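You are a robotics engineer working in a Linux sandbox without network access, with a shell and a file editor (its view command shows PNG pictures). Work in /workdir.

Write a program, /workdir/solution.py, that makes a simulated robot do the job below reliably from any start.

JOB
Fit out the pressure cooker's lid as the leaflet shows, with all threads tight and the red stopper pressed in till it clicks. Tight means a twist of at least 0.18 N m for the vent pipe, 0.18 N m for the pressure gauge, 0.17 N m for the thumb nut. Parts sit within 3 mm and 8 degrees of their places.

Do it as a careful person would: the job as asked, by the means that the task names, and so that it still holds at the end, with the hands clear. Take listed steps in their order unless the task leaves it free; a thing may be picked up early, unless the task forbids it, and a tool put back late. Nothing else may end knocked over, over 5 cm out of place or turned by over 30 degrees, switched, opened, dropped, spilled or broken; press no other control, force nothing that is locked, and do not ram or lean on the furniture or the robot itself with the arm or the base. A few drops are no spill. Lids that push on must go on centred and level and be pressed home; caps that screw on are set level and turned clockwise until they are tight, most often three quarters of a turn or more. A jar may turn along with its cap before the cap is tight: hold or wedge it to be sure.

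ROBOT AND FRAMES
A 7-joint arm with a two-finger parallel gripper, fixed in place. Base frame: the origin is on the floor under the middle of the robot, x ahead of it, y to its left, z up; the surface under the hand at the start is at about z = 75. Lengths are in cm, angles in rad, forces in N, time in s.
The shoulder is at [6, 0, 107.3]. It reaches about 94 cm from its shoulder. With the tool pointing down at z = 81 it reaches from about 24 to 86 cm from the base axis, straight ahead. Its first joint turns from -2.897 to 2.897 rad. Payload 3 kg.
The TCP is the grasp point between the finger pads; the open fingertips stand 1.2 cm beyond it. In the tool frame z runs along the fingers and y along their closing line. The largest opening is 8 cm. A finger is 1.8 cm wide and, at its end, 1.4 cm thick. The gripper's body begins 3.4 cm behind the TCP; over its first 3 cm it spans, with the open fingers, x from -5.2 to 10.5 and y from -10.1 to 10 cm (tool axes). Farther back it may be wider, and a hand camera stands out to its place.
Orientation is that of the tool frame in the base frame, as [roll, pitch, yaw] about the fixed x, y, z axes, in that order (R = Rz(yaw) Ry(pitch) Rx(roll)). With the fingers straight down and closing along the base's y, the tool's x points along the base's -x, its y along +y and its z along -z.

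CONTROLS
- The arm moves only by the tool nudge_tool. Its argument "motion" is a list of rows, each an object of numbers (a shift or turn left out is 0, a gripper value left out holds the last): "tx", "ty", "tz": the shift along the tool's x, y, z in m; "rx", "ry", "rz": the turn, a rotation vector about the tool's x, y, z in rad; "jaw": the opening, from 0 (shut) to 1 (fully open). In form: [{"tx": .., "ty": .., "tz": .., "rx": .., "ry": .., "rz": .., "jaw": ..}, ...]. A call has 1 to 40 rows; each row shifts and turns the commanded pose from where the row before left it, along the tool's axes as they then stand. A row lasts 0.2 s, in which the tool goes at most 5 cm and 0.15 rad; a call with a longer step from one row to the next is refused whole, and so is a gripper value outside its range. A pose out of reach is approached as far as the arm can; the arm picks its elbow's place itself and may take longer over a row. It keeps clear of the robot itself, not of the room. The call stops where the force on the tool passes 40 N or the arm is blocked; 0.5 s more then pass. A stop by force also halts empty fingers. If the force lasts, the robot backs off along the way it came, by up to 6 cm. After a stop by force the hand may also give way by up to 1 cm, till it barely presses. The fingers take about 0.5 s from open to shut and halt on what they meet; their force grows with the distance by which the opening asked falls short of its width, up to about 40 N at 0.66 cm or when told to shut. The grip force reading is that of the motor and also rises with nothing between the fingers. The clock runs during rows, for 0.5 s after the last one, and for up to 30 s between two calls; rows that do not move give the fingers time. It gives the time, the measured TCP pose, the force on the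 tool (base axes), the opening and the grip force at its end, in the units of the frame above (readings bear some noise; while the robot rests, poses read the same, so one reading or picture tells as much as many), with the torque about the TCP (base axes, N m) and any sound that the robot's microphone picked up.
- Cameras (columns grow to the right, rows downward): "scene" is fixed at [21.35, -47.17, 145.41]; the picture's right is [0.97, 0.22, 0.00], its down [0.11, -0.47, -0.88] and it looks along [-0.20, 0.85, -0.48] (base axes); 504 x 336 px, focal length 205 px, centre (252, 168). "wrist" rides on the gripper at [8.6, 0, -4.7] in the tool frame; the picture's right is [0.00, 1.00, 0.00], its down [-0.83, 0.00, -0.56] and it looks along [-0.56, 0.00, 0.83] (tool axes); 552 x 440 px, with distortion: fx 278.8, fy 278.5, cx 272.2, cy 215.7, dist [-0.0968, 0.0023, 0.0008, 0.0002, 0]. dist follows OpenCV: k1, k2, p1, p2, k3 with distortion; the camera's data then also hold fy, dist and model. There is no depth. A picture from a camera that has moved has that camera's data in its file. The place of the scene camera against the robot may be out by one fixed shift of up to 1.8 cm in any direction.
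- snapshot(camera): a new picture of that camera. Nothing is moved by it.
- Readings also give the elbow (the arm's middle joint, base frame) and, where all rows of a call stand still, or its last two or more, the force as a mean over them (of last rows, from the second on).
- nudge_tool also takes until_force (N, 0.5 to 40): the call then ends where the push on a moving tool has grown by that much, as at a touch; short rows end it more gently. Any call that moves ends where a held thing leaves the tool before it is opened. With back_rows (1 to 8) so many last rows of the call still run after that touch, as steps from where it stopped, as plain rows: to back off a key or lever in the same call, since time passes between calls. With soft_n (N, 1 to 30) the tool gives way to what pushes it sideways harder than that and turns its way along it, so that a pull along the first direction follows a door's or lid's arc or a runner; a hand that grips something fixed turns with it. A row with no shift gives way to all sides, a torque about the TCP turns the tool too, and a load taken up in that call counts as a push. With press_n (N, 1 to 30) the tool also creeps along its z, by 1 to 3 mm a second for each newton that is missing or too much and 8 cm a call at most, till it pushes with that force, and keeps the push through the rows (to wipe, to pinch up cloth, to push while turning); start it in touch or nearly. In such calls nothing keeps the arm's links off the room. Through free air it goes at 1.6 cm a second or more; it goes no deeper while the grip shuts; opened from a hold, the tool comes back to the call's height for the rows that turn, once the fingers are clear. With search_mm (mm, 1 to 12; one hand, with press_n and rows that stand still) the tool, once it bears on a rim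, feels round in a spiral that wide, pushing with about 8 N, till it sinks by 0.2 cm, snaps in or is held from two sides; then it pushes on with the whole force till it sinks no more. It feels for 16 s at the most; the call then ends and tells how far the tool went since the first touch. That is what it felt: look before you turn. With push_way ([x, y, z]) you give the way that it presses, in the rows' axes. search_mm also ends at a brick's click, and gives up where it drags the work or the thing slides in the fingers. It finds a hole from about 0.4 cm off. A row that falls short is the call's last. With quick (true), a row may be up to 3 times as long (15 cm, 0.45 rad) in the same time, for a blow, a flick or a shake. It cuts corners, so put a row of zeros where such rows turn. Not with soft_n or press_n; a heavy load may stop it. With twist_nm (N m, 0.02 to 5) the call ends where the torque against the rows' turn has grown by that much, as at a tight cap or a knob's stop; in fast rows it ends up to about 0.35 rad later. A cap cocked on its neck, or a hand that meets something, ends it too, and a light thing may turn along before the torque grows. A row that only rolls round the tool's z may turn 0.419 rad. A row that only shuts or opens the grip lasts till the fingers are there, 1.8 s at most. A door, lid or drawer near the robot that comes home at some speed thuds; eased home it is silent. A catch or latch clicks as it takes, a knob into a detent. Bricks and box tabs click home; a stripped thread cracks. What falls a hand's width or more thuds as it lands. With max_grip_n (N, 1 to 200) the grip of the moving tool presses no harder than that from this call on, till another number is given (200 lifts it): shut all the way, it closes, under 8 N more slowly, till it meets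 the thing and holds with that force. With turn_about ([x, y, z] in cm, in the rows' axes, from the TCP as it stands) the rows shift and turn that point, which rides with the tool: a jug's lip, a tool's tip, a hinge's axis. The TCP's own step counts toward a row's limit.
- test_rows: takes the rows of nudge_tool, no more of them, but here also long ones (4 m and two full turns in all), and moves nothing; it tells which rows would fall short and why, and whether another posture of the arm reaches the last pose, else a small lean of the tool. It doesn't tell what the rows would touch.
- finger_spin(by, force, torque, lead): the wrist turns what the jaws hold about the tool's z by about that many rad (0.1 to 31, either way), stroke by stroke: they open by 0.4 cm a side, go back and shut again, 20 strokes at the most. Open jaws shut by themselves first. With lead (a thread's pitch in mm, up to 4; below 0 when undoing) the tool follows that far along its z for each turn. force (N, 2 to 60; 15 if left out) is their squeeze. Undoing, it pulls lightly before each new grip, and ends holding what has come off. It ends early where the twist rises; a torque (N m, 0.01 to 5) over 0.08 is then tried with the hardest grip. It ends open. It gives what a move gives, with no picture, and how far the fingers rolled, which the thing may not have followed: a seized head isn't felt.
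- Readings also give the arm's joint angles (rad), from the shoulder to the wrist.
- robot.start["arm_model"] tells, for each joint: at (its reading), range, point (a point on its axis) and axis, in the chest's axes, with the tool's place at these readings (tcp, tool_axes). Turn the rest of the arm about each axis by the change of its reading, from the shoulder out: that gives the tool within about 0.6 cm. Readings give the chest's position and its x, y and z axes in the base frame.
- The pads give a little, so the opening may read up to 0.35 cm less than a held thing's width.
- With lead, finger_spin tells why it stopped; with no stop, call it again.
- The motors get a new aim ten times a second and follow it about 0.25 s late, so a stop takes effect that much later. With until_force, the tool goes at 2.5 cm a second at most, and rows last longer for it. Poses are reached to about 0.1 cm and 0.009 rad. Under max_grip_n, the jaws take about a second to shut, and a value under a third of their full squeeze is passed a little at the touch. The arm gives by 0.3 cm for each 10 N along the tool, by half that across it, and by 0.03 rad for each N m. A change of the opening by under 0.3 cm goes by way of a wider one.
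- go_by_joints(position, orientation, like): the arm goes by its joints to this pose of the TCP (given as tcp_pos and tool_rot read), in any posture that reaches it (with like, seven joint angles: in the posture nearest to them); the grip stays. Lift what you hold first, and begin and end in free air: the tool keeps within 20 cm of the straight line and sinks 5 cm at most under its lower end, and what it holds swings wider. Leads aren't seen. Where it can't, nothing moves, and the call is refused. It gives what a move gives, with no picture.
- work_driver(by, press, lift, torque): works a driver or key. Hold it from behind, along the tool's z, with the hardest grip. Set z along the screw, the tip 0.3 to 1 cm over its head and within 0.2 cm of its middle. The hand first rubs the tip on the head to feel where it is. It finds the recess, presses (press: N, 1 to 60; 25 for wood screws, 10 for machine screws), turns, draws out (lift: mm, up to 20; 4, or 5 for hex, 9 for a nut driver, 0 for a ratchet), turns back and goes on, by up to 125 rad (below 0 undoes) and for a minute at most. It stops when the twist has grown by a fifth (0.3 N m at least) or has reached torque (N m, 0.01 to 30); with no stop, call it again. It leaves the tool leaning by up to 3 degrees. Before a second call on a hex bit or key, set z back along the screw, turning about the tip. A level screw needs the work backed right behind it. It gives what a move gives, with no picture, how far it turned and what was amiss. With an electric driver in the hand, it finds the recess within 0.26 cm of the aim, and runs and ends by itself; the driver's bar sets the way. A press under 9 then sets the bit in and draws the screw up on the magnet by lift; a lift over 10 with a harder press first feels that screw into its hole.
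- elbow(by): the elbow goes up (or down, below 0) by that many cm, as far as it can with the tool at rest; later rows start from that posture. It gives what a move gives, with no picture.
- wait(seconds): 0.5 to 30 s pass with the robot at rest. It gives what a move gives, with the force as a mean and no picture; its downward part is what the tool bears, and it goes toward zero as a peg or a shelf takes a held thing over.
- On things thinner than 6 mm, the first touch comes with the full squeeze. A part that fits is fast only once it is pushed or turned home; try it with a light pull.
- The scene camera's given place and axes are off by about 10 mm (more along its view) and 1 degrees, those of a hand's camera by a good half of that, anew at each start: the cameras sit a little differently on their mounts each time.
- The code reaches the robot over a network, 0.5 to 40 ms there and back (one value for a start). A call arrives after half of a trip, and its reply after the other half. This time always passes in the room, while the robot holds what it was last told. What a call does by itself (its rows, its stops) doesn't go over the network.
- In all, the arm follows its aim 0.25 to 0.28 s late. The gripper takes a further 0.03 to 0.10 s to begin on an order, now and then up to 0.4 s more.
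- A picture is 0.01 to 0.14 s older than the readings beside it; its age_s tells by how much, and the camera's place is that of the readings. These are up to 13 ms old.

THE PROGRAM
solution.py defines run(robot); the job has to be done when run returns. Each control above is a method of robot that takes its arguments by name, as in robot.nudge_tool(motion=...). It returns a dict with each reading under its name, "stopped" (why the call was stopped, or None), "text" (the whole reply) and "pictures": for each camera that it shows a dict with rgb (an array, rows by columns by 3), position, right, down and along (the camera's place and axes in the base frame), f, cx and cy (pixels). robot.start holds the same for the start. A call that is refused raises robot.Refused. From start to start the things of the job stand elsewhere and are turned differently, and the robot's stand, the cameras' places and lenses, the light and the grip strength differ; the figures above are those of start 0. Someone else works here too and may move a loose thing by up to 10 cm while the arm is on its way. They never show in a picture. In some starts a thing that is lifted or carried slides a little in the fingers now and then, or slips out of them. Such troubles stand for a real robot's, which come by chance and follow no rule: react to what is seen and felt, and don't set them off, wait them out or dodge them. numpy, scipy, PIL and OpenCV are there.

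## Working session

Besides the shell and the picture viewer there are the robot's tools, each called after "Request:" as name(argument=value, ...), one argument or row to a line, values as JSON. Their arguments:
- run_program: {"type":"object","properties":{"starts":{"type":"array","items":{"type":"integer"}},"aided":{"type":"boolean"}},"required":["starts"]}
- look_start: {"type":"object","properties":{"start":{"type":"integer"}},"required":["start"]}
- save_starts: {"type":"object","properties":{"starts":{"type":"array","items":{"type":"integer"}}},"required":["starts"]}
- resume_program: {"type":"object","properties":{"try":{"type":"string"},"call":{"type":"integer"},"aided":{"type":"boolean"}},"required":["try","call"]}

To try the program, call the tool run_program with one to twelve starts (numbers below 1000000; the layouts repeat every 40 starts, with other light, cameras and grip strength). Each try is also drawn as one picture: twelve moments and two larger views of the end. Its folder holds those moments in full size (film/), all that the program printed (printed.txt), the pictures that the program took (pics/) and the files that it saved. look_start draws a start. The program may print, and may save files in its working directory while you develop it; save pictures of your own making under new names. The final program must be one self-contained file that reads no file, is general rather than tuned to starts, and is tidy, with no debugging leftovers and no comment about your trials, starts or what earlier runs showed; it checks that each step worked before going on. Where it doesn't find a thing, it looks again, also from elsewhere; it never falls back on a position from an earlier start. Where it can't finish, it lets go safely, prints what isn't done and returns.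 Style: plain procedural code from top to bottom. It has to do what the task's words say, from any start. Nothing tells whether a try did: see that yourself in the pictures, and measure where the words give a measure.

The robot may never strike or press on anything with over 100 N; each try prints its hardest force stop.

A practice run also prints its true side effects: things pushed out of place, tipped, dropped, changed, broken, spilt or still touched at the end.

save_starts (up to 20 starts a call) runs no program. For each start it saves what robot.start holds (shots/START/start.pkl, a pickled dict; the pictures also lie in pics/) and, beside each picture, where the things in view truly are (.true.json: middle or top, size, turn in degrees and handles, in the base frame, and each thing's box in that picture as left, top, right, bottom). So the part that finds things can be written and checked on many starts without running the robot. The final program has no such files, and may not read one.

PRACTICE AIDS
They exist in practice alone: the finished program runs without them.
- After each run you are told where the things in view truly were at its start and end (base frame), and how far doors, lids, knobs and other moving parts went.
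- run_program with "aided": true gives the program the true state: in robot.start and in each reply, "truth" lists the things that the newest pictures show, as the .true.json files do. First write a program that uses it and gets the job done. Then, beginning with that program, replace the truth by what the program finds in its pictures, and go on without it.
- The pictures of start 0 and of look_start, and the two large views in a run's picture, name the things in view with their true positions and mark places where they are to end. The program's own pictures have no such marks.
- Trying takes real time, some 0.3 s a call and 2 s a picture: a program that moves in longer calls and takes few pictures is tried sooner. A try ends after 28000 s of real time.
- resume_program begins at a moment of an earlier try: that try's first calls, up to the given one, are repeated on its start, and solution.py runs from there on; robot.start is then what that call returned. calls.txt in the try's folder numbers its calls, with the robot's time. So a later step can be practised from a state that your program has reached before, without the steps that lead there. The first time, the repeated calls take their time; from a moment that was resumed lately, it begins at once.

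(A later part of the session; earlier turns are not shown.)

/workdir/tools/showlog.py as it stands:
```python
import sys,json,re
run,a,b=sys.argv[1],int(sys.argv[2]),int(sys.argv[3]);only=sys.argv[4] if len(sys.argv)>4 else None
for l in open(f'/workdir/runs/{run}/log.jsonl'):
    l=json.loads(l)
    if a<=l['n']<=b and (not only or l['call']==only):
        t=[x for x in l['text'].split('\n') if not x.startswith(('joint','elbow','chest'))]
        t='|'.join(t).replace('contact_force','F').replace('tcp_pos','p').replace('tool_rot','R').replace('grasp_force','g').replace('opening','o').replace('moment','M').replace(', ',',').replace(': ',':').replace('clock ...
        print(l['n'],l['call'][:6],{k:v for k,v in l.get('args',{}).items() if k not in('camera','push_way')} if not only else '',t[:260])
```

Request:
run_program(
  starts=[23,37,45,48,49,50,60,70,103,93,147,154],
  aided=true,
)

```text
start 23: the program ran to its end; ended at 1094 s after 601 calls; force stops 0; side effects: none; picture: runs/023_start23/film.png
truly, at the start (base frame, cm): cooker lid middle [40.5, 31.8, 78.4], turned -42.0 degrees; fibre washer middle [9.2, 51.2, 77.0], turned -46.0 degrees; fibre washer middle [15.5, 44.7, 77.0], turned -46.0 degrees; valve weight middle [23.4, 50.8, 77.3], turned 61.0 degrees; lock pin middle [39.8, 64.0, 76.6], turned 88.0 degrees; heat shield middle [60.5, 10.3, 77.2], turned -45.0 degrees; lid handle middle [71.9, -1.8, 77.5], turned -142.0 degrees; vent pipe middle [6.9, 42.1, 76.9], turned -179.0 degrees; pressure gauge middle [22.4, 67.4, 77.5], turned -130.0 degrees; safety stopper middle [31.3, 52.8, 76.9], turned 66.0 degrees; thumb nut middle [46.8, 0.7, 75.7], turned 23.0 degrees; thumb nut middle [53.0, 2.2, 76.5], turned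 -45.0 degrees; valve board middle [20.2, 55.7, 76.5], turned -46.0 degrees
truly, at the end (base frame, cm): cooker lid middle [40.2, 31.8, 78.4], turned -42.0 degrees; fibre washer middle [39.5, 40.2, 79.5], turned -75.0 degrees; valve weight middle [39.5, 40.3, 83.3], turned 38.0 degrees; lock pin middle [39.1, 23.1, 80.5], turned 62.0 degrees; heat shield middle [39.6, 31.0, 79.2], turned -42.0 degrees; lid handle middle [39.5, 31.0, 82.1], turned -42.0 degrees; vent pipe middle [39.5, 40.2, 81.7], turned -102.0 degrees; pressure gauge middle [48.7, 31.9, 81.5], turned -59.0 degrees; safety stopper middle [31.7, 29.8, 80.0], turned 50.0 degrees; thumb nut middle [44.2, 26.9, 81.2], turned 134.0 degrees; thumb nut middle [35.0, 35.2, 81.2], turned 67.0 degrees; handle board middle [62.6, 12.4, 76.5], turned -45.0 degrees; valve board middle [20.2, 55.7, 76.5], turned -46.0 degrees; cooker lid leaflet middle [71.0, 53.0, 88.3], turned -31.0 degrees

start 37: the program ran to its end; ended at 1210 s after 720 calls; force stops 0; side effects: none; picture: runs/023_start37/film.png
truly, at the start (base frame, cm): cooker lid middle [52.1, 36.9, 78.4], turned -47.0 degrees; fibre washer middle [20.7, 52.8, 77.0], turned -43.0 degrees; fibre washer middle [27.3, 46.6, 77.0], turned -43.0 degrees; valve weight middle [24.3, 67.2, 76.5], turned -43.0 degrees; heat shield middle [71.8, 15.6, 77.2], turned -45.0 degrees; lid handle middle [76.7, -1.3, 77.5], turned 21.0 degrees; vent pipe middle [28.7, 31.2, 76.9], turned 72.0 degrees; pressure gauge middle [34.2, 50.2, 77.5], turned -88.0 degrees; safety stopper middle [11.8, 50.2, 76.1], turned 100.0 degrees; thumb nut middle [56.6, 9.5, 75.7], turned 59.0 degrees; thumb nut middle [62.3, 14.9, 76.5], turned -78.0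 degrees; handle board middle [73.9, 17.7, 76.5], turned -45.0 degrees
truly, at the end (base frame, cm): cooker lid middle [51.9, 37.0, 78.4], turned -47.0 degrees; fibre washer middle [51.9, 45.4, 79.5], turned -72.0 degrees; valve weight middle [52.0, 45.5, 83.3], turned -75.0 degrees; lock pin middle [50.0, 28.4, 80.5], turned 75.0 degrees; heat shield middle [51.1, 36.3, 79.2], turned -47.0 degrees; lid handle middle [51.1, 36.3, 82.1], turned 133.0 degrees; vent pipe middle [51.9, 45.4, 81.7], turned 160.0 degrees; pressure gauge middle [60.3, 36.3, 81.5], turned -47.0 degrees; safety stopper middle [43.2, 35.8, 80.0], turned 58.0 degrees; thumb nut middle [46.9, 40.8, 81.2], turned 124.0 degrees; thumb nut middle [55.3, 31.7, 81.2], turned -36.0 degrees; valve board middle [31.6, 57.7, 76.5], turned -43.0 degrees; handle board middle [73.9, 17.7, 76.5], turned -45.0 degrees; cooker lid leaflet middle [81.5, 58.7, 88.3], turned -40.0 degrees

start 45: the program ran to its end; ended at 1344 s after 724 calls; force stops 0; side effects: none; picture: runs/023_start45/film.png
truly, at the start (base frame, cm): cooker lid middle [46.3, 40.8, 78.4], turned -44.0 degrees; fibre washer middle [16.3, 57.3, 77.0], turned -45.0 degrees; fibre washer middle [22.6, 50.9, 77.0], turned -45.0 degrees; valve weight middle [16.5, 70.0, 76.6], turned 42.0 degrees; lock pin middle [40.8, 81.2, 75.8], turned 127.0 degrees; heat shield middle [67.5, 17.3, 77.2], turned -45.0 degrees; lid handle middle [79.3, 18.0, 78.3], turned 153.0 degrees; vent pipe middle [9.8, 60.5, 77.3], turned 59.0 degrees; pressure gauge middle [43.4, 76.8, 76.7], turned -62.0 degrees; safety stopper middle [20.5, 42.9, 76.1], turned -157.0 degrees; thumb nut middle [71.0, 1.5, 75.7], turned -170.0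 degrees; thumb nut middle [64.1, 29.3, 76.1], turned -17.0 degrees; valve board middle [27.2, 61.9, 76.5], turned -45.0 degrees
truly, at the end (base frame, cm): cooker lid middle [46.1, 40.7, 78.4], turned -45.0 degrees; fibre washer middle [45.7, 49.1, 79.5], turned -57.0 degrees; valve weight middle [45.7, 49.2, 83.3], turned 80.0 degrees; lock pin middle [44.6, 32.1, 80.5], turned 2.0 degrees; heat shield middle [45.3, 40.0, 79.2], turned -45.0 degrees; lid handle middle [45.3, 40.0, 82.1], turned 136.0 degrees; vent pipe middle [45.8, 49.2, 81.7], turned 103.0 degrees; pressure gauge middle [54.6, 40.5, 81.5], turned 18.0 degrees; safety stopper middle [37.5, 39.1, 80.0], turned -172.0 degrees; thumb nut middle [41.0, 44.4, 81.2], turned 1.0 degrees; thumb nut middle [49.8, 35.7, 81.2], turned -7.0 degrees; valve board middle [27.2, 61.9, 76.5], turned -45.0 degrees; cooker lid leaflet middle [74.3, 63.5, 88.3], turned -60.0 degrees; handle board middle [69.6, 19.4, 76.5], turned -45.0 degrees

start 48: the program ran to its end; ended at 1185 s after 648 calls; force stops 0; side effects: none; picture: runs/023_start48/film.png
truly, at the start (base frame, cm): cooker lid middle [62.0, -4.9, 78.4], turned -88.0 degrees; fibre washer middle [52.0, 29.0, 77.0], turned -90.0 degrees; fibre washer middle [52.0, 20.0, 77.0], turned -90.0 degrees; valve weight middle [59.4, 41.1, 76.5], turned 149.0 degrees; lock pin middle [54.2, 38.9, 76.6], turned 148.0 degrees; heat shield middle [61.7, -35.8, 77.2], turned -92.0 degrees; lid handle middle [70.9, -31.2, 78.3], turned 132.0 degrees; vent pipe middle [46.4, 15.5, 77.2], turned -102.0 degrees; pressure gauge middle [46.0, 30.9, 76.7], turned -166.0 degrees; safety stopper middle [64.7, 24.0, 76.9], turned -54.0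 degrees; thumb nut middle [74.5, -44.0, 76.5], turned 56.0 degrees; thumb nut middle [49.6, -47.1, 76.1], turned 169.0 degrees
truly, at the end (base frame, cm): cooker lid middle [61.7, -4.8, 78.4], turned -88.0 degrees; valve weight middle [67.3, 1.5, 83.3], turned 114.0 degrees; lock pin middle [54.7, -10.1, 80.5], turned 100.0 degrees; heat shield middle [60.6, -4.9, 79.2], turned -88.0 degrees; lid handle middle [60.7, -4.9, 82.1], turned 92.0 degrees; vent pipe middle [67.3, 1.6, 81.7], turned 10.0 degrees; pressure gauge middle [67.7, -10.8, 81.5], turned -159.0 degrees; safety stopper middle [54.3, -0.1, 80.0], turned -75.0 degrees; thumb nut middle [60.5, 1.3, 81.2], turned 156.0 degrees; thumb nut middle [60.9, -11.1, 81.2], turned 79.0 degrees; valve board middle [63.0, 24.5, 76.5], turned -90.0 degrees; handle board middle [64.7, -36.1, 76.5], turned -92.0 degrees; cooker lid leaflet middle [98.9, -4.9, 88.3], turned -107.0 degrees

start 49: the program ran to its end; ended at 1249 s after 676 calls; force stops 0; side effects: none; picture: runs/023_start49/film.png
truly, at the start (base frame, cm): cooker lid middle [45.9, 43.7, 78.4], turned -43.0 degrees; fibre washer middle [12.6, 61.7, 77.0], turned -47.0 degrees; fibre washer middle [18.7, 55.2, 77.0], turned -47.0 degrees; valve weight middle [14.2, 67.1, 77.3], turned -138.0 degrees; lock pin middle [37.5, 69.4, 77.4], turned -70.0 degrees; heat shield middle [64.0, 20.9, 77.2], turned -45.0 degrees; lid handle middle [74.7, 21.8, 78.3], turned 158.0 degrees; vent pipe middle [20.1, 83.3, 76.1], turned -159.0 degrees; pressure gauge middle [26.0, 70.2, 77.5], turned -140.0 degrees; safety stopper middle [32.1, 62.1, 76.9], turned 20.0 degrees; thumb nut middle [40.3, 20.9, 75.7], turned -133.0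 degrees; thumb nut middle [74.4, 10.9, 75.7], turned 106.0 degrees; handle board middle [66.1, 23.0, 76.5], turned -45.0 degrees
truly, at the end (base frame, cm): cooker lid middle [45.9, 43.7, 78.4], turned -43.0 degrees; fibre washer middle [45.3, 52.1, 79.5], turned -66.0 degrees; valve weight middle [45.3, 52.1, 83.3], turned -162.0 degrees; lock pin middle [44.7, 35.0, 80.5], turned -32.0 degrees; heat shield middle [45.2, 43.0, 79.2], turned -43.0 degrees; lid handle middle [45.2, 42.9, 82.1], turned 137.0 degrees; vent pipe middle [45.3, 52.1, 81.7], turned -158.0 degrees; pressure gauge middle [54.4, 43.7, 81.5], turned -76.0 degrees; safety stopper middle [37.3, 41.8, 80.0], turned 11.0 degrees; thumb nut middle [49.8, 38.7, 81.2], turned -54.0 degrees; thumb nut middle [40.7, 47.2, 81.2], turned -143.0 degrees; handle board middle [66.1, 23.0, 76.5], turned -45.0 degrees; cooker lid leaflet middle [64.4, 75.5, 88.3], turned -42.0 degrees; valve board middle [23.7, 66.0, 76.5], turned -47.0 degrees

start 50: the program ran to its end; ended at 1094 s after 607 calls; force stops 0; side effects: none; picture: runs/023_start50/film.png
truly, at the start (base frame, cm): cooker lid middle [51.8, 3.8, 78.4], turned -94.0 degrees; fibre washer middle [42.0, 39.0, 77.0], turned -90.0 degrees; fibre washer middle [42.0, 30.0, 77.0], turned -90.0 degrees; valve weight middle [35.1, 49.3, 76.5], turned -167.0 degrees; lock pin middle [71.5, 30.8, 76.6], turned -177.0 degrees; heat shield middle [50.0, -27.5, 77.2], turned -94.0 degrees; lid handle middle [36.1, -34.4, 77.5], turned -94.0 degrees; vent pipe middle [55.8, 51.5, 76.9], turned 74.0 degrees; pressure gauge middle [46.2, 50.2, 76.7], turned -25.0 degrees; safety stopper middle [35.0, 24.3, 76.1], turned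 -126.0 degrees; thumb nut middle [41.6, -18.6, 76.5], turned -29.0 degrees; thumb nut middle [55.0, -26.5, 76.5], turned -85.0 degrees; valve board middle [53.0, 34.5, 76.5], turned -90.0 degrees
truly, at the end (base frame, cm): cooker lid middle [51.8, 4.0, 78.4], turned -94.0 degrees; fibre washer middle [57.9, 9.8, 79.5], turned -122.0 degrees; valve weight middle [58.0, 9.8, 83.3], turned 141.0 degrees; lock pin middle [44.3, -0.6, 80.5], turned -172.0 degrees; heat shield middle [50.8, 4.1, 79.2], turned -94.0 degrees; lid handle middle [50.8, 4.0, 82.1], turned -94.0 degrees; vent pipe middle [57.9, 9.8, 81.7], turned 109.0 degrees; pressure gauge middle [57.2, -2.6, 81.5], turned -14.0 degrees; safety stopper middle [44.9, 9.4, 80.0], turned -159.0 degrees; thumb nut middle [50.4, -2.2, 81.2], turned 59.0 degrees; thumb nut middle [51.2, 10.2, 81.2], turned -22.0 degrees; valve board middle [53.0, 34.5, 76.5], turned -90.0 degrees; cooker lid leaflet middle [87.7, -5.0, 88.3], turned -74.0 degrees; handle board middle [53.0, -27.7, 76.5], turned -94.0 degrees

start 60: the program ran to its end; ended at 1222 s after 709 calls; force stops 0; side effects: none; picture: runs/023_start60/film.png
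truly, at the start (base frame, cm): cooker lid middle [52.0, 44.2, 78.4], turned -45.0 degrees; fibre washer middle [19.8, 60.8, 77.0], turned -45.0 degrees; fibre washer middle [26.2, 54.4, 77.0], turned -45.0 degrees; valve weight middle [17.7, 77.3, 76.5], turned -164.0 degrees; lock pin middle [30.3, 63.4, 77.4], turned 16.0 degrees; heat shield middle [69.8, 21.0, 77.2], turned -44.0 degrees; lid handle middle [77.8, 24.5, 78.3], turned 132.0 degrees; vent pipe middle [10.6, 58.3, 76.9], turned -52.0 degrees; pressure gauge middle [22.6, 48.5, 76.7], turned 98.0 degrees; safety stopper middle [17.7, 71.5, 76.1], turned 170.0 degrees; thumb nut middle [78.9, 41.6, 75.7], turned 157.0 degrees; thumb nut middle [48.2, 20.2, 75.7], turned -89.0 degrees
truly, at the end (base frame, cm): cooker lid middle [51.7, 44.3, 78.4], turned -46.0 degrees; fibre washer middle [51.5, 52.8, 79.5], turned -73.0 degrees; valve weight middle [51.5, 52.8, 83.3], turned 159.0 degrees; lock pin middle [50.1, 35.7, 80.5], turned -10.0 degrees; heat shield middle [51.0, 43.6, 79.2], turned -46.0 degrees; lid handle middle [51.0, 43.6, 82.1], turned 134.0 degrees; vent pipe middle [51.5, 52.8, 81.7], turned -22.0 degrees; pressure gauge middle [60.2, 43.9, 81.5], turned 131.0 degrees; safety stopper middle [43.1, 42.8, 80.0], turned -80.0 degrees; thumb nut middle [55.3, 39.1, 81.2], turned -121.0 degrees; thumb nut middle [46.7, 48.0, 81.2], turned -37.0 degrees; cooker lid leaflet middle [65.8, 74.5, 88.3], turned -49.0 degrees; handle board middle [71.8, 23.2, 76.5], turned -44.0 degrees; valve board middle [30.8, 65.4, 76.5], turned -45.0 degrees
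truly, parts that move: meal box front wall turns from 90 (shut) to 0 (open) degrees: 0 at the start, 0 to 0 on the way, 0 at the end; meal box right front ear turns from 90 (shut) to 0 (open) degrees: -0 at the start, -0 to -0 on the way, -0 at the end

start 70: the program ran to its end; ended at 1215 s after 667 calls; force stops 0; side effects: none; picture: runs/023_start70/film.png
truly, at the start (base frame, cm): cooker lid middle [39.5, 40.3, 78.4], turned -48.0 degrees; fibre washer middle [9.2, 57.3, 77.0], turned -45.0 degrees; fibre washer middle [15.6, 50.9, 77.0], turned -45.0 degrees; valve weight middle [32.1, 73.8, 76.5], turned 79.0 degrees; lock pin middle [18.7, 75.3, 76.6], turned -20.0 degrees; heat shield middle [61.1, 19.3, 77.2], turned -43.0 degrees; lid handle middle [54.6, 2.7, 76.2], turned 136.0 degrees; vent pipe middle [40.4, 74.0, 76.9], turned -138.0 degrees; pressure gauge middle [21.1, 53.7, 77.5], turned -114.0 degrees; safety stopper middle [29.0, 67.2, 76.9], turned 75.0 degrees; thumb nut middle [74.5, 26.7, 76.5], turned -49.0 degrees; valve board middle [20.1, 61.8, 76.5], turned -45.0 degrees
truly, at the end (base frame, cm): cooker lid middle [39.5, 40.4, 78.4], turned -48.0 degrees; fibre washer middle [39.7, 48.9, 79.5], turned -78.0 degrees; valve weight middle [39.7, 48.9, 83.3], turned 119.0 degrees; lock pin middle [37.5, 31.9, 80.5], turned -59.0 degrees; heat shield middle [38.7, 39.8, 79.2], turned -48.0 degrees; lid handle middle [38.7, 39.8, 82.1], turned 132.0 degrees; vent pipe middle [39.6, 48.9, 81.7], turned -19.0 degrees; pressure gauge middle [48.0, 39.7, 81.5], turned -82.0 degrees; safety stopper middle [30.8, 39.3, 80.0], turned 46.0 degrees; thumb nut middle [42.9, 35.1, 81.2], turned 113.0 degrees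; thumb nut middle [34.6, 44.3, 81.2], turned 5.0 degrees; valve board middle [20.2, 61.9, 76.5], turned -45.0 degrees; cooker lid leaflet middle [66.5, 64.1, 88.3], turned -51.0 degrees; handle board middle [63.2, 21.5, 76.5], turned -43.0 degrees

start 103: the program ran to its end; ended at 1172 s after 647 calls; force stops 0; side effects: none; picture: runs/023_start103/film.png
truly, at the start (base frame, cm): cooker lid middle [40.5, 31.8, 78.4], turned -42.0 degrees; fibre washer middle [9.2, 51.2, 77.0], turned -46.0 degrees; fibre washer middle [15.5, 44.7, 77.0], turned -46.0 degrees; valve weight middle [23.4, 50.8, 77.3], turned 61.0 degrees; lock pin middle [39.8, 64.0, 76.6], turned 88.0 degrees; heat shield middle [60.5, 10.3, 77.2], turned -45.0 degrees; lid handle middle [71.9, -1.8, 77.5], turned -142.0 degrees; vent pipe middle [6.9, 42.1, 76.9], turned -179.0 degrees; pressure gauge middle [22.4, 67.4, 77.5], turned -130.0 degrees; safety stopper middle [31.3, 52.8, 76.9], turned 66.0 degrees; thumb nut middle [46.8, 0.7, 75.7], turned 23.0 degrees; thumb nut middle [53.0, 2.2, 76.5], turned -45.0 degrees; handle board middle [62.6, 12.4, 76.5], turned -45.0 degrees
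truly, at the end (base frame, cm): cooker lid middle [40.3, 31.8, 78.4], turned -42.0 degrees; fibre washer middle [39.5, 40.3, 79.5], turned -51.0 degrees; valve weight middle [39.6, 40.3, 83.3], turned 38.0 degrees; lock pin middle [39.1, 23.2, 80.5], turned 63.0 degrees; heat shield middle [39.5, 31.1, 79.2], turned -42.0 degrees; lid handle middle [39.6, 31.1, 82.1], turned -42.0 degrees; vent pipe middle [39.6, 40.3, 81.7], turned -103.0 degrees; pressure gauge middle [48.8, 31.9, 81.5], turned -62.0 degrees; safety stopper middle [31.7, 29.9, 80.0], turned 49.0 degrees; thumb nut middle [35.0, 35.3, 81.2], turned 139.0 degrees; thumb nut middle [44.2, 26.9, 81.2], turned -136.0 degrees; handle board middle [62.6, 12.4, 76.5], turned -45.0 degrees; valve board middle [20.2, 55.7, 76.5], turned -46.0 degrees; cooker lid leaflet middle [71.0, 53.0, 88.3], turned -31.0 degrees

start 93: the program ran to its end; ended at 1265 s after 695 calls; force stops 0; side effects: none; picture: runs/023_start93/film.png
truly, at the start (base frame, cm): cooker lid middle [52.0, 30.1, 78.4], turned -45.0 degrees; fibre washer middle [21.7, 46.0, 77.0], turned -42.0 degrees; fibre washer middle [28.3, 40.0, 77.0], turned -42.0 degrees; valve weight middle [23.0, 33.8, 76.5], turned -58.0 degrees; heat shield middle [72.0, 7.9, 77.2], turned -45.0 degrees; lid handle middle [81.1, 12.4, 78.3], turned 137.0 degrees; vent pipe middle [47.8, 53.9, 77.7], turned -101.0 degrees; pressure gauge middle [9.2, 54.2, 76.7], turned -122.0 degrees; safety stopper middle [15.9, 55.8, 76.1], turned 147.0 degrees; thumb nut middle [73.9, -5.8, 75.7], turned -121.0 degrees; thumb nut middle [58.5, 11.1, 76.1], turned 40.0 degrees; handle board middle [74.1, 10.0, 76.5], turned -45.0 degrees
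truly, at the end (base frame, cm): cooker lid middle [51.8, 30.1, 78.4], turned -45.0 degrees; fibre washer middle [51.4, 38.6, 79.5], turned -61.0 degrees; valve weight middle [51.4, 38.6, 83.3], turned -76.0 degrees; lock pin middle [50.3, 21.5, 80.5], turned 145.0 degrees; heat shield middle [51.1, 29.5, 79.2], turned -45.0 degrees; lid handle middle [51.1, 29.5, 82.1], turned 135.0 degrees; vent pipe middle [51.5, 38.6, 81.7], turned -19.0 degrees; pressure gauge middle [60.3, 29.9, 81.5], turned -113.0 degrees; safety stopper middle [43.1, 28.5, 80.0], turned 101.0 degrees; thumb nut middle [46.7, 33.8, 81.2], turned -80.0 degrees; thumb nut middle [55.5, 25.0, 81.2], turned 85.0 degrees; cooker lid leaflet middle [68.8, 59.2, 88.3], turned -43.0 degrees; valve board middle [32.4, 51.1, 76.5], turned -42.0 degrees; handle board middle [74.1, 10.0, 76.5], turned -45.0 degrees

start 147: the program ran to its end; ended at 1297 s after 746 calls; force stops 0; side effects: none; picture: runs/023_start147/film.png
truly, at the start (base frame, cm): cooker lid middle [45.8, 29.6, 78.4], turned -43.0 degrees; fibre washer middle [12.7, 46.7, 77.0], turned -45.0 degrees; fibre washer middle [19.1, 40.3, 77.0], turned -45.0 degrees; valve weight middle [43.8, 68.0, 76.5], turned -134.0 degrees; lock pin middle [26.1, 50.8, 77.4], turned 132.0 degrees; heat shield middle [65.9, 5.5, 77.2], turned -52.0 degrees; lid handle middle [79.5, 7.0, 78.3], turned -94.0 degrees; vent pipe middle [12.8, 35.7, 76.1], turned 31.0 degrees; pressure gauge middle [26.7, 74.1, 76.7], turned 119.0 degrees; safety stopper middle [7.1, 45.6, 76.1], turned -66.0 degrees; thumb nut middle [22.6, 24.0, 75.7], turned -125.0 degrees; thumb nut middle [68.5, 15.7, 76.5], turned 18.0 degrees
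truly, at the end (base frame, cm): cooker lid middle [45.3, 29.7, 78.4], turned -44.0 degrees; fibre washer middle [44.8, 38.2, 79.5], turned -71.0 degrees; valve weight middle [44.8, 38.1, 83.3], turned 166.0 degrees; lock pin middle [43.8, 21.0, 80.5], turned 85.0 degrees; heat shield middle [44.5, 29.0, 79.2], turned -44.0 degrees; lid handle middle [44.6, 29.0, 82.1], turned -44.0 degrees; vent pipe middle [44.9, 38.1, 81.7], turned 23.0 degrees; pressure gauge middle [53.7, 29.5, 81.5], turned 140.0 degrees; safety stopper middle [36.6, 28.0, 80.0], turned -106.0 degrees; thumb nut middle [49.0, 24.6, 81.2], turned -14.0 degrees; thumb nut middle [40.1, 33.3, 81.2], turned 97.0 degrees; cooker lid leaflet middle [70.7, 54.8, 88.3], turned -31.0 degrees; valve board middle [23.7, 51.3, 76.5], turned -45.0 degrees; handle board middle [68.2, 7.3, 76.5], turned -52.0 degrees

start 154: the program ran to its end; ended at 1305 s after 722 calls; force stops 0; side effects: none; picture: runs/023_start154/film.png
truly, at the start (base frame, cm): cooker lid middle [55.2, 33.1, 78.4], turned -45.0 degrees; fibre washer middle [23.2, 51.0, 77.0], turned -40.0 degrees; fibre washer middle [30.1, 45.2, 77.0], turned -40.0 degrees; valve weight middle [18.8, 43.5, 76.5], turned 176.0 degrees; lock pin middle [41.9, 43.2, 76.7], turned -82.0 degrees; heat shield middle [74.6, 10.3, 77.2], turned -45.0 degrees; lid handle middle [82.2, 20.4, 78.3], turned 109.0 degrees; vent pipe middle [37.4, 21.0, 76.9], turned -136.0 degrees; pressure gauge middle [33.7, 59.0, 77.5], turned -66.0 degrees; safety stopper middle [23.3, 56.2, 76.9], turned 40.0 degrees; thumb nut middle [86.4, 27.4, 75.7], turned -157.0 degrees; thumb nut middle [57.1, 4.0, 75.7], turned -149.0 degrees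; valve board middle [33.8, 56.4, 76.5], turned -40.0 degrees
truly, at the end (base frame, cm): cooker lid middle [55.2, 33.0, 78.4], turned -45.0 degrees; valve weight middle [54.9, 41.6, 83.3], turned 148.0 degrees; lock pin middle [53.6, 24.4, 80.5], turned 148.0 degrees; heat shield middle [54.5, 32.3, 79.2], turned -45.0 degrees; lid handle middle [54.5, 32.3, 82.1], turned 135.0 degrees; vent pipe middle [54.9, 41.5, 81.7], turned -59.0 degrees; pressure gauge middle [63.6, 32.8, 81.5], turned -34.0 degrees; safety stopper middle [46.5, 31.5, 80.0], turned 1.0 degrees; thumb nut middle [50.1, 36.7, 81.2], turned -71.0 degrees; thumb nut middle [58.8, 27.9, 81.2], turned -46.0 degrees; handle board middle [77.0, 12.2, 76.5], turned -46.0 degrees; cooker lid leaflet middle [84.7, 54.8, 88.3], turned -62.0 degrees; valve board middle [33.8, 56.5, 76.5], turned -40.0 degrees
truly, parts that move: meal box left front ear turns from 90 (shut) to 0 (open) degrees: -0 at the start, -0 to -0 on the way, -0 at the end; meal box front wall turns from 90 (shut) to 0 (open) degrees: 0 at the start, 0 to 0 on the way, 0 at the end; meal box right front ear turns from 90 (shut) to 0 (open) degrees: -0 at the start, -0 to -0 on the way, -0 at the end
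```

```bash
cd /workdir && ls runs | grep 023_ | tr '\n' ' '; for d in runs/023_*; do [ -d data/$(basename $d) ] || cp -r $d data/; done; python tools/brief.py '023_*' | grep -v "leaflet 0\.[456]" | grep -v "END t"
```

```text
023_start103 023_start147 023_start154 023_start23 023_start37 023_start45 023_start48 023_start49 023_start50 023_start60 023_start70 023_start93 ##### 023_start103
[442] == thumb nut
   [459] STOP stopped in row 18: the held thing left the tool; the commanded pose is now the measured one
   [460] grip changed 2.3 0.01 [47.36 18.61 83.54]
[460] == thumb nut
   [469] close thumb nut 0.13 [47.65 20.49 79.33] 50.59
   [479] nearby thumb nut 0.7
   [496] set down tilt [0.0, 15.0]
[598] == weight
   [647] Done: all parts are seated, the threads are tight and the stopper is home.
##### 023_start147
[107] == vent pipe
   [116] close vent pipe 0.53 [12.8 35.74 76.05] 113.31
   [122] set down tilt [48.0, 50.0]
[126] == vent pipe
   [193] twists n=26 max 0.24 borne 0.20
   [230] twists n=29 max 0.27 borne 0.20
[295] == stopper
   [324] inspect stopper 0.94 [-0. -0.03 0.21] 1.62 0.0
   [326] pressed [-0.05 0.07 0.11] heard: snap
[424] == thumb nut
   [493] stroke 0.13 [-0.05 -0.25 0. ] [-4.3, -9.7, 3.0] 0.0 2.08 False
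   [503] stroke 0.13 [-0.09 -0.23 0.04] [-4.7, -8.2, 3.6] 0.0 2.08 False
   [529] twists n=22 max 0.24 borne 0.18
   [560] twists n=19 max 0.22 borne 0.19
   [577] lid 0.69 [-0.34 -0.27 -0. ] -0.13
[577] == thumb nut
   [595] set down tilt [0.0, 8.0]
[698] == weight
   [746] Done: all parts are seated, the threads are tight and the stopper is home.
##### 023_start154
   [52] found lock pin 0.46 [41.93 43.15 76.72]
[224] == stopper
   [240] STOP stopped in row 9: the held thing left the tool; the commanded pose is now the measured one
   [241] grip changed 2.08 0.0 [31.18 48.05 83.71]
[241] == stopper
   [251] close stopper 0.07 [30.63 45.58 77.15] 74.44
   [260] nearby stopper 0.77
   [290] inspect stopper 0.92 [-0.03 -0.02 0.2 ] 1.15 0.01
   [292] pressed [-0.03 -0.08 0.12] heard: snap
[299] == lock pin
   [308] close lock pin 0.57 [42.04 43.4 76.65] 136.05
   [315] set down tilt [78.0, 50.0]
[319] == lock pin
   [328] close lock pin 0.58 [29.92 51.68 76.46] 74.91
   [338] held lock pin 0.47 0.55 [-0.04 0.02 0.01] [ 0. -5.12 -0. ]
[409] == thumb nut
   [421] still there 0.2
[421] == thumb nut
   [433] still there 0.2
   [436] set down tilt [0.0, 22.0]
[546] == thumb nut
   [562] STOP stopped in row 11: the held thing left the tool; the commanded pose is now the measured one
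   [563] grip changed 2.3 0.0 [57.49 11.59 82.62]
[563] == thumb nut
   [572] close thumb nut 0.13 [59.85 11.32 75.75] 53.63
   [581] nearby thumb nut 0.76
[674] == weight
   [722] Done: all parts are seated, the threads are tight and the stopper is home.
##### 023_start23
[168] == gauge
   [214] twists n=4 max 0.53 borne 0.26
[222] == stopper
   [250] inspect stopper 0.79 [ 0.01 -0.05 0.21] 1.89 -0.03
   [252] pressed [-0.06 -0.03 0.05] heard: snap
   [259] inspect stopper 0.81 [ 0.04 -0.15 0.12] 4.77 0.09
[347] == thumb nut
   [398] stroke 0.13 [-0.12 -0.26 0.01] [-5.2, -8.7, 2.4] -0.02 2.23 False
   [400] stroke 0.13 [-0.12 -0.28 0.06] [-5.7, -8.8, 5.1] -0.03 2.07 False
   [406] stroke 0.13 [-0.11 -0.19 0.05] [-8.6, -8.3, 6.0] 0.02 2.21 False
   [418] stroke 0.13 [-0.16 -0.24 0.05] [-4.5, -8.1, 1.4] 0.02 2.2 False
[552] == weight
   [601] Done: all parts are seated, the threads are tight and the stopper is home.
##### 023_start37
[113] == vent pipe
   [125] still there 0.06
[125] == vent pipe
   [134] close vent pipe 0.17 [29.84 29.34 76.98] 28.96
   [143] nearby vent pipe 0.68
   [250] twists n=28 max 0.23 borne 0.21
[262] == gauge
   [279] fell short [60.54 36.33 85.55] [60.34 36.64 85.06] [-2.16 14.01]
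[431] == thumb nut
   [535] twists n=28 max 0.25 borne 0.20
[672] == weight
   [720] Done: all parts are seated, the threads are tight and the stopper is home.
##### 023_start45
   [44] fell short [ 4.27 70.12 103.96] [ 4.11 70.51 104.41] [0. 2.37]
[112] == vent pipe
   [121] close vent pipe 0.56 [ 9.77 60.44 77.23] 26.31
[169] == gauge
   [184] set down tilt [0.0, 30.0]
[275] == lock pin
   [284] close lock pin 0.66 [40.85 81.24 75.75] 88.05
   [284] grasp (False, False, ([-0. , -0.08, 1. ]), 59, 30, (3.4), ([-2.76, 0.38]))
   [289] gripped 1.47 2.0 [-0.06 -0.05 -0.1 ]
   [290] set down tilt [26.0, 38.0]
   [293] put at [0.1 0.12 0.44]
[295] == lock pin
   [305] close lock pin 0.14 [40.38 67.46 77.56] 79.66
   [314] nearby lock pin 0.62
   [323] close lock pin 0.62 [31.18 66.83 76.58] 89.17
   [330] set down tilt [18.0, 50.0]
[335] == lock pin
   [345] close lock pin 0.05 [31.08 66.9 77.6 ] 123.17
   [354] nearby lock pin 0.64
   [363] close lock pin 0.61 [34.63 64.27 76.47] 76.75
   [373] held lock pin 0.15 0.35 [ 0.6 0.02 -0.6 ] [ 0. 9.53 -0. ]
   [377] lid 0.49 [-0. 0.02 0. ] -0.07
   [377] lined up [0. 0.02 0. ] 0.74
   [381] felt [ 0.24 -0.48 0.36]
[558] == thumb nut
   [568] close thumb nut 0.72 [64.08 29.32 76.06] 27.16
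   [574] set down tilt [2.0, 5.0]
[676] == weight
   [686] close weight 0.62 [16.45 70.03 76.55] 85.88
   [724] Done: all parts are seated, the threads are tight and the stopper is home.
##### 023_start48
   [52] found thumb nut 0.47 [ 49.59 -47.16 75.96]
[113] == vent pipe
   [122] close vent pipe 0.61 [46.42 15.45 77.23] 20.66
   [128] set down tilt [2.0, 12.0]
[367] == thumb nut
   [382] set down tilt [0.0, 15.0]
[386] == thumb nut
   [441] stroke 0.13 [-0.18 -0.08 0.06] [-9.5, -1.9, 1.8] -0.04 2.06 False
[481] == thumb nut
   [491] close thumb nut 0.61 [ 49.57 -47.14 76.05] 89.51
   [497] set down tilt [15.0, 30.0]
[599] == weight
   [648] Done: all parts are seated, the threads are tight and the stopper is home.
##### 023_start49
   [52] found vent pipe 0.49 [20.17 83.27 76.1 ]
[112] == vent pipe
   [121] close vent pipe 0.55 [20.13 83.32 76.07] 113.95
   [127] set down tilt [88.0, 48.0]
[133] == vent pipe
   [143] close vent pipe 0.53 [20.28 65.17 77.13] 84.79
   [149] set down tilt [23.0, 30.0]
[154] == vent pipe
   [172] held vent pipe 0.27 0.59 [0.09 0.02 0.23] [ 0.01 2.8 -0. ]
[207] == gauge
   [222] STOP stopped in row 6: the held thing left the tool; the commanded pose is now the measured one
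   [223] grip changed 4.78 0.01 [26.13 70.25 81.05]
   [223] lift failed [0.07 0.08 2.46] 0.01
[492] == thumb nut
   [508] STOP stopped in row 8: the held thing left the tool; the commanded pose is now the measured one
   [509] grip changed 2.3 0.0 [42.45 25.08 82.8 ]
[509] == thumb nut
   [518] close thumb nut 0.15 [42.11 26.49 76.25] 75.58
   [527] nearby thumb nut 0.73
[628] == weight
   [676] Done: all parts are seated, the threads are tight and the stopper is home.
##### 023_start50
   [51] found vent pipe 0.48 [55.87 51.42 76.99]
[552] == weight
   [572] held weight 0.36 0.56 [ 0.12 0. -0.29] [ 0.01 -3.56 0. ]
   [580] slid to 0.3 [-0.11 -0.2 ]
   [607] Done: all parts are seated, the threads are tight and the stopper is home.
##### 023_start60
[111] == vent pipe
   [177] twists n=26 max 0.25 borne 0.20
[278] == stopper
   [289] close stopper 0.77 [17.71 71.51 76.07] 179.01
   [295] set down tilt [98.0, 30.0]
[300] == stopper
   [309] close stopper 0.68 [33.53 68.52 76.75] 65.91
[546] == thumb nut
   [558] still there 0.35
   [561] set down tilt [0.0, 22.0]
[660] == weight
   [709] Done: all parts are seated, the threads are tight and the stopper is home.
##### 023_start70
[51] == washer
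   [70] lid 0.49 [0.04 0.07 0. ] 0.24
[109] == vent pipe
   [124] set down tilt [0.0, 15.0]
[323] == handle
   [332] close handle 0.67 [54.65 2.73 76.23] 92.58
   [338] set down tilt [32.0, 50.0]
[342] == handle
   [359] STOP stopped in row 7: the held thing left the tool; the commanded pose is now the measured one
   [360] grip changed 2.16 0.01 [22.14 57.8 86.02]
[360] == handle
   [370] close handle 0.13 [23.44 58.68 78.6 ] 5.67
   [379] nearby handle 0.65
[618] == weight
   [631] still there 0.47
   [667] Done: all parts are seated, the threads are tight and the stopper is home.
##### 023_start93
[348] == thumb nut
   [365] set down tilt [0.0, 15.0]
[471] == thumb nut
   [480] close thumb nut 0.63 [58.46 11.08 75.98] 89.35
   [486] set down tilt [38.0, 30.0]
[491] == thumb nut
   [507] STOP stopped in row 7: the held thing left the tool; the commanded pose is now the measured one
   [508] grip changed 2.3 0.02 [72.99 13.65 82.51]
[508] == thumb nut
   [518] close thumb nut 0.54 [75.64 14.25 76.82] 89.92
   [525] set down tilt [18.0, 28.0]
   [526] STOP stopped in row 28: the held thing left the tool; the commanded pose is now the measured one
   [527] grip changed 2.3 0.0 [75.76 14.13 82.62]
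[527] == thumb nut
   [537] close thumb nut 0.11 [77.84 11.76 76.89] 60.01
   [546] nearby thumb nut 0.78
[646] == weight
   [695] Done: all parts are seated, the threads are tight and the stopper is home.
```

```bash
cd /workdir && for s in 147 37 60; do echo "## $s"; grep -h "=====\|twists" data/023_start$s/notes.txt | grep -B1 "twists" | grep -v "^--" | sed 's/  */ /g; s/0\.\([0-9]\)/.\1/g' | cut -c1-260; done; echo; grep -h "=====\|twists" data/022_start37/notes.txt | grep -B1 "twists" | grep -v "^--" | sed 's/  */ /g; s/0\.\([0-9]\)/.\1/g' | cut -c1-260; python tools/showlog.py 023_start147 526 545 | cut -c1-200
```

```text
## 147
[126] ===== vent pipe t 608 clock 239.3
[193] twists [.06 .05 .11 .1 .1 .2 .21 .21 .17 .14 .14 .18 .19 .24 .19 .2 .18 .13 .11 .14 .08 .07 .05 .23 .17 .17] .2
[230] twists [.16 .13 .21 .08 .12 .13 .1 .1 .11 .12 .12 .23 .17 .16 .17 .06 .14 .18 .27 .23 .15 .16 .14 .1 .13 .1 .07 .07 .2 ] .2
[242] ===== gauge t 849 clock 399.3
[287] twists [.05 .44 .46] .24
[424] ===== thumb nut t 1244 clock 739.9
[529] twists [ .13 .03 .1 .14 .17 .17 .08 .11 .1 .03 .06 0. .01 -.05 .15 .12 .16 .16 .16 .21 .24 .13] .18
[560] twists [ .1 .02 -.03 -.04 .03 .19 .22 .16 .19 .09 .21 .08 .11 .15 .03 .07 -.04 -.04 -.1 ] .19
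[600] ===== thumb nut t 1755 clock 1029.0
[690] twists [ .02 .09 -.1 -.05 .17 .23 .26 .32] .24
## 37
[125] ===== vent pipe t 543 clock 216.5
[214] twists [.02 .03 .06 .15 .18 .21 .17 .15 .13 .12 .17 .21 .23 .25 .17 .16 .17 .16 .12 .09 .04 .05 .13 .17 .16 .14] .22
[250] twists [.22 .16 .1 .15 .12 .06 .02 .01 .18 .17 .17 .14 .14 .16 .17 .23 .23 .2 .16 .14 .14 .11 .04 .04 .04 .15 .19 .23] .21
[262] ===== gauge t 827 clock 407.0
[309] twists [.16 .24 .36 .35] .28
[431] ===== thumb nut t 1208 clock 721.6
[535] twists [ .13 .25 .2 .09 .12 .11 .13 .14 .21 .23 .19 .12 .21 .22 .21 .16 .22 .18 .17 .06 .15 .13 .06 .06 -.03 -.05 .12 .21] .2
[561] twists [ .22 .1 .13 .07 .13 .02 .06 -.03 -.07 .17 .28 .25 .17 .2 ] .22
[570] ===== thumb nut t 1624 clock 934.7
[663] twists [.28 .31 .33] .23
## 60
[111] ===== vent pipe t 539 clock 194.9
[177] twists [.13 .14 .12 .16 .15 .03 .02 .09 .16 .19 .15 .15 .13 .08 .11 .22 .25 .21 .14 .22 .17 .1 .1 .01 .04 .19] .2
[213] twists [ .15 .19 .26 .23 .13 .18 .1 .09 -.02 .1 .22 .18 .13 .1 .12 .13 .23 .23 .24 .2 .13 .12 .2 .13 .09 .04 .08 .19] .22
[225] ===== gauge t 787 clock 357.5
[270] twists [.07 .15 .48 .46] .29
[419] ===== thumb nut t 1234 clock 72.9
[519] twists [ 0. .02 -.02 .02 .1 .3 .25 .12 .21 .26 .18 .11 .16 .16 .22 .08 .18 .1 .13 .18 .09 .13 .07 .1 -.06] .22
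[537] twists [-.09 .14 .26 .22 .21 .24] .23
[565] ===== thumb nut t 1664 clock 961.1
[651] twists [.25 .24 .27 .17] .23

[116] ===== vent pipe t 436 clock 20.1
[186] twists [.05 .1 .16 .09 .14 .2 .18 .23 .25 .24 .2 .17 .08 .08 .07 .14 .11 .13 .19 .16 .12 .16 .13 .16 .24 .19 .26 .16] .23
[222] twists [ .17 .2 .2 .18 .23 .19 .04 .09 .05 .2 .21 .17 .11 .13 .08 .05 -.02 .14 .2 .27 .18 .15 .09 .17 .22 .2 .16 .25] .21
[234] ===== gauge t 600 clock 364.3
[299] twists [.2 .3 .2 .21 .3 ] .25
[425] ===== thumb nut t 912 clock 711.3
[527] twists [ .09 .12 .12 .16 .01 .13 .04 .13 .15 .12 .08 .04 .04 -.06 .05 .19 .1 .17 .18 .15 .13 .23 .22 .15 .15] .18
[549] twists [ .14 .1 .08 .04 -.04 -.1 .14 .21 .36 .27] .24
[558] ===== thumb nut t 1229 clock 922.9
[641] twists [ .02 0. -.06 .19 .2 .29 .3 ] .24
526 nudge_ {'motion': 1} 915.9|p:[40.45,33.17,82.03]|R:[3.141,0.005,-1.236]|F:[-2.7,-3.7,0.6]|M:[-0.03,0.07,0.16]|o:2.12|g:20.5
527 nudge_ {'motion': 1} 916.7|p:[40.45,33.19,82.04]|R:[3.141,0.002,-1.276]|F:[-6.6,-3.9,3.1]|M:[0.0,0.03,0.21]|o:2.13|g:20.6
528 nudge_ {'motion': 1} 917.4|p:[40.45,33.18,82.04]|R:[3.14,0.002,-1.32]|F:[-1.2,0.9,1.5]|M:[0.04,0.06,0.24]|o:2.13|g:21.5
529 nudge_ {'motion': 1} 918.2|p:[40.45,33.19,82.05]|R:[3.138,0.002,-1.36]|F:[-6.6,-4.4,1.3]|M:[-0.04,0.02,0.13]|o:2.18|g:21.4
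530 nudge_ {'motion': 6} 920.5|p:[40.5,33.25,82.0]|R:[-3.138,0.0,-0.056]|F:[1.3,0.6,0.4]|M:[-0.02,0.01,0.01]|o:3.17|g:0.1
531 nudge_ {'motion': 6, 'twist_nm': 0.3, 'max_grip_n': 39.130434782608695} 922.9|p:[40.43,33.25,81.93]|R:[3.14,0.002,-1.461]|F:[-1.0,-2.4,-0.2]|M:[-0.03,0.04,0.21]|o:2.18|g:20.4
532 nudge_ {'motion': 6} 925.2|p:[40.43,33.27,82.18]|R:[-3.14,-0.004,-0.061]|F:[0.4,-0.6,-0.6]|M:[0.0,0.0,0.01]|o:3.19|g:0.1
533 nudge_ {'motion': 6, 'twist_nm': 0.3, 'max_grip_n': 39.130434782608695} 927.7|p:[40.41,33.2,82.09]|R:[3.14,0.002,-1.363]|F:[0.2,-0.1,-0.3]|M:[0.04,-0.03,0.16]|o:2.1|g:20.6|stopped in row 6:the tor
534 nudge_ {'motion': 6} 929.6|p:[40.51,33.2,82.06]|R:[3.14,0.003,-0.056]|F:[0.2,-0.7,0.6]|M:[-0.03,0.03,-0.01]|o:3.2|g:0.0
535 nudge_ {'motion': 6, 'twist_nm': 0.3, 'max_grip_n': 39.130434782608695} 932.2|p:[40.37,33.19,81.96]|R:[3.14,-0.002,-1.421]|F:[-0.6,-0.9,0.2]|M:[-0.01,0.04,0.13]|o:2.13|g:21.1|stopped in row 6:the 
536 nudge_ {'motion': 6} 934.1|p:[40.62,33.26,82.17]|R:[3.14,-0.002,-0.055]|F:[0.2,0.0,-0.5]|M:[0.0,-0.04,0.03]|o:3.25|g:0.0
537 nudge_ {'motion': 6, 'twist_nm': 0.3, 'max_grip_n': 39.130434782608695} 937.1|p:[40.37,33.18,82.03]|R:[3.138,-0.002,-1.422]|F:[-0.4,-0.5,0.5]|M:[-0.05,0.05,0.13]|o:2.1|g:20.7|stopped in row 6:the 
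538 nudge_ {'motion': 6} 939.1|p:[40.49,33.2,82.18]|R:[-3.139,-0.005,-0.065]|F:[-0.9,0.6,0.4]|M:[0.01,0.02,-0.02]|o:3.2|g:0.1
539 nudge_ {'motion': 6, 'twist_nm': 0.13, 'max_grip_n': 39.130434782608695} 940.5|p:[40.46,33.23,82.17]|R:[-3.142,-0.003,-0.079]|F:[-1.2,-0.5,1.4]|M:[0.04,0.03,0.06]|o:2.2|g:20.9|stopped in row 3:the
540 nudge_ {'motion': 3} 941.9|p:[40.46,33.23,82.21]|R:[3.141,-0.004,-0.061]|F:[0.5,0.6,0.5]|M:[0.01,-0.01,-0.01]|o:3.19|g:0.1
541 nudge_ {'motion': 1, 'max_grip_n': 200} 942.8|p:[40.44,33.23,82.21]|R:[3.141,-0.004,-0.059]|F:[-1.0,0.0,0.9]|mF:[-0.15,-0.25,1.52]|M:[-0.05,0.01,0.02]|o:2.17|g:20.5
542 nudge_ {'motion': 1} 943.5|p:[40.43,33.19,82.17]|R:[3.142,-0.002,-0.159]|F:[-1.0,-1.2,2.1]|M:[-0.03,0.03,0.1]|o:2.21|g:20.8
543 nudge_ {'motion': 1} 944.3|p:[40.46,33.16,82.16]|R:[3.138,0.0,-0.258]|F:[-1.6,-2.6,2.1]|M:[-0.04,0.03,0.02]|o:2.21|g:20.9
544 nudge_ {'motion': 1} 945.0|p:[40.53,33.14,82.19]|R:[3.141,-0.002,-0.36]|F:[-1.2,-6.3,4.0]|M:[-0.04,0.11,-0.03]|o:2.19|g:20.9
545 nudge_ {'motion': 1} 945.8|p:[40.52,33.11,82.18]|R:[3.138,-0.002,-0.468]|F:[0.6,-3.6,0.0]|M:[-0.02,-0.03,-0.04]|o:2.15|g:20.5
```

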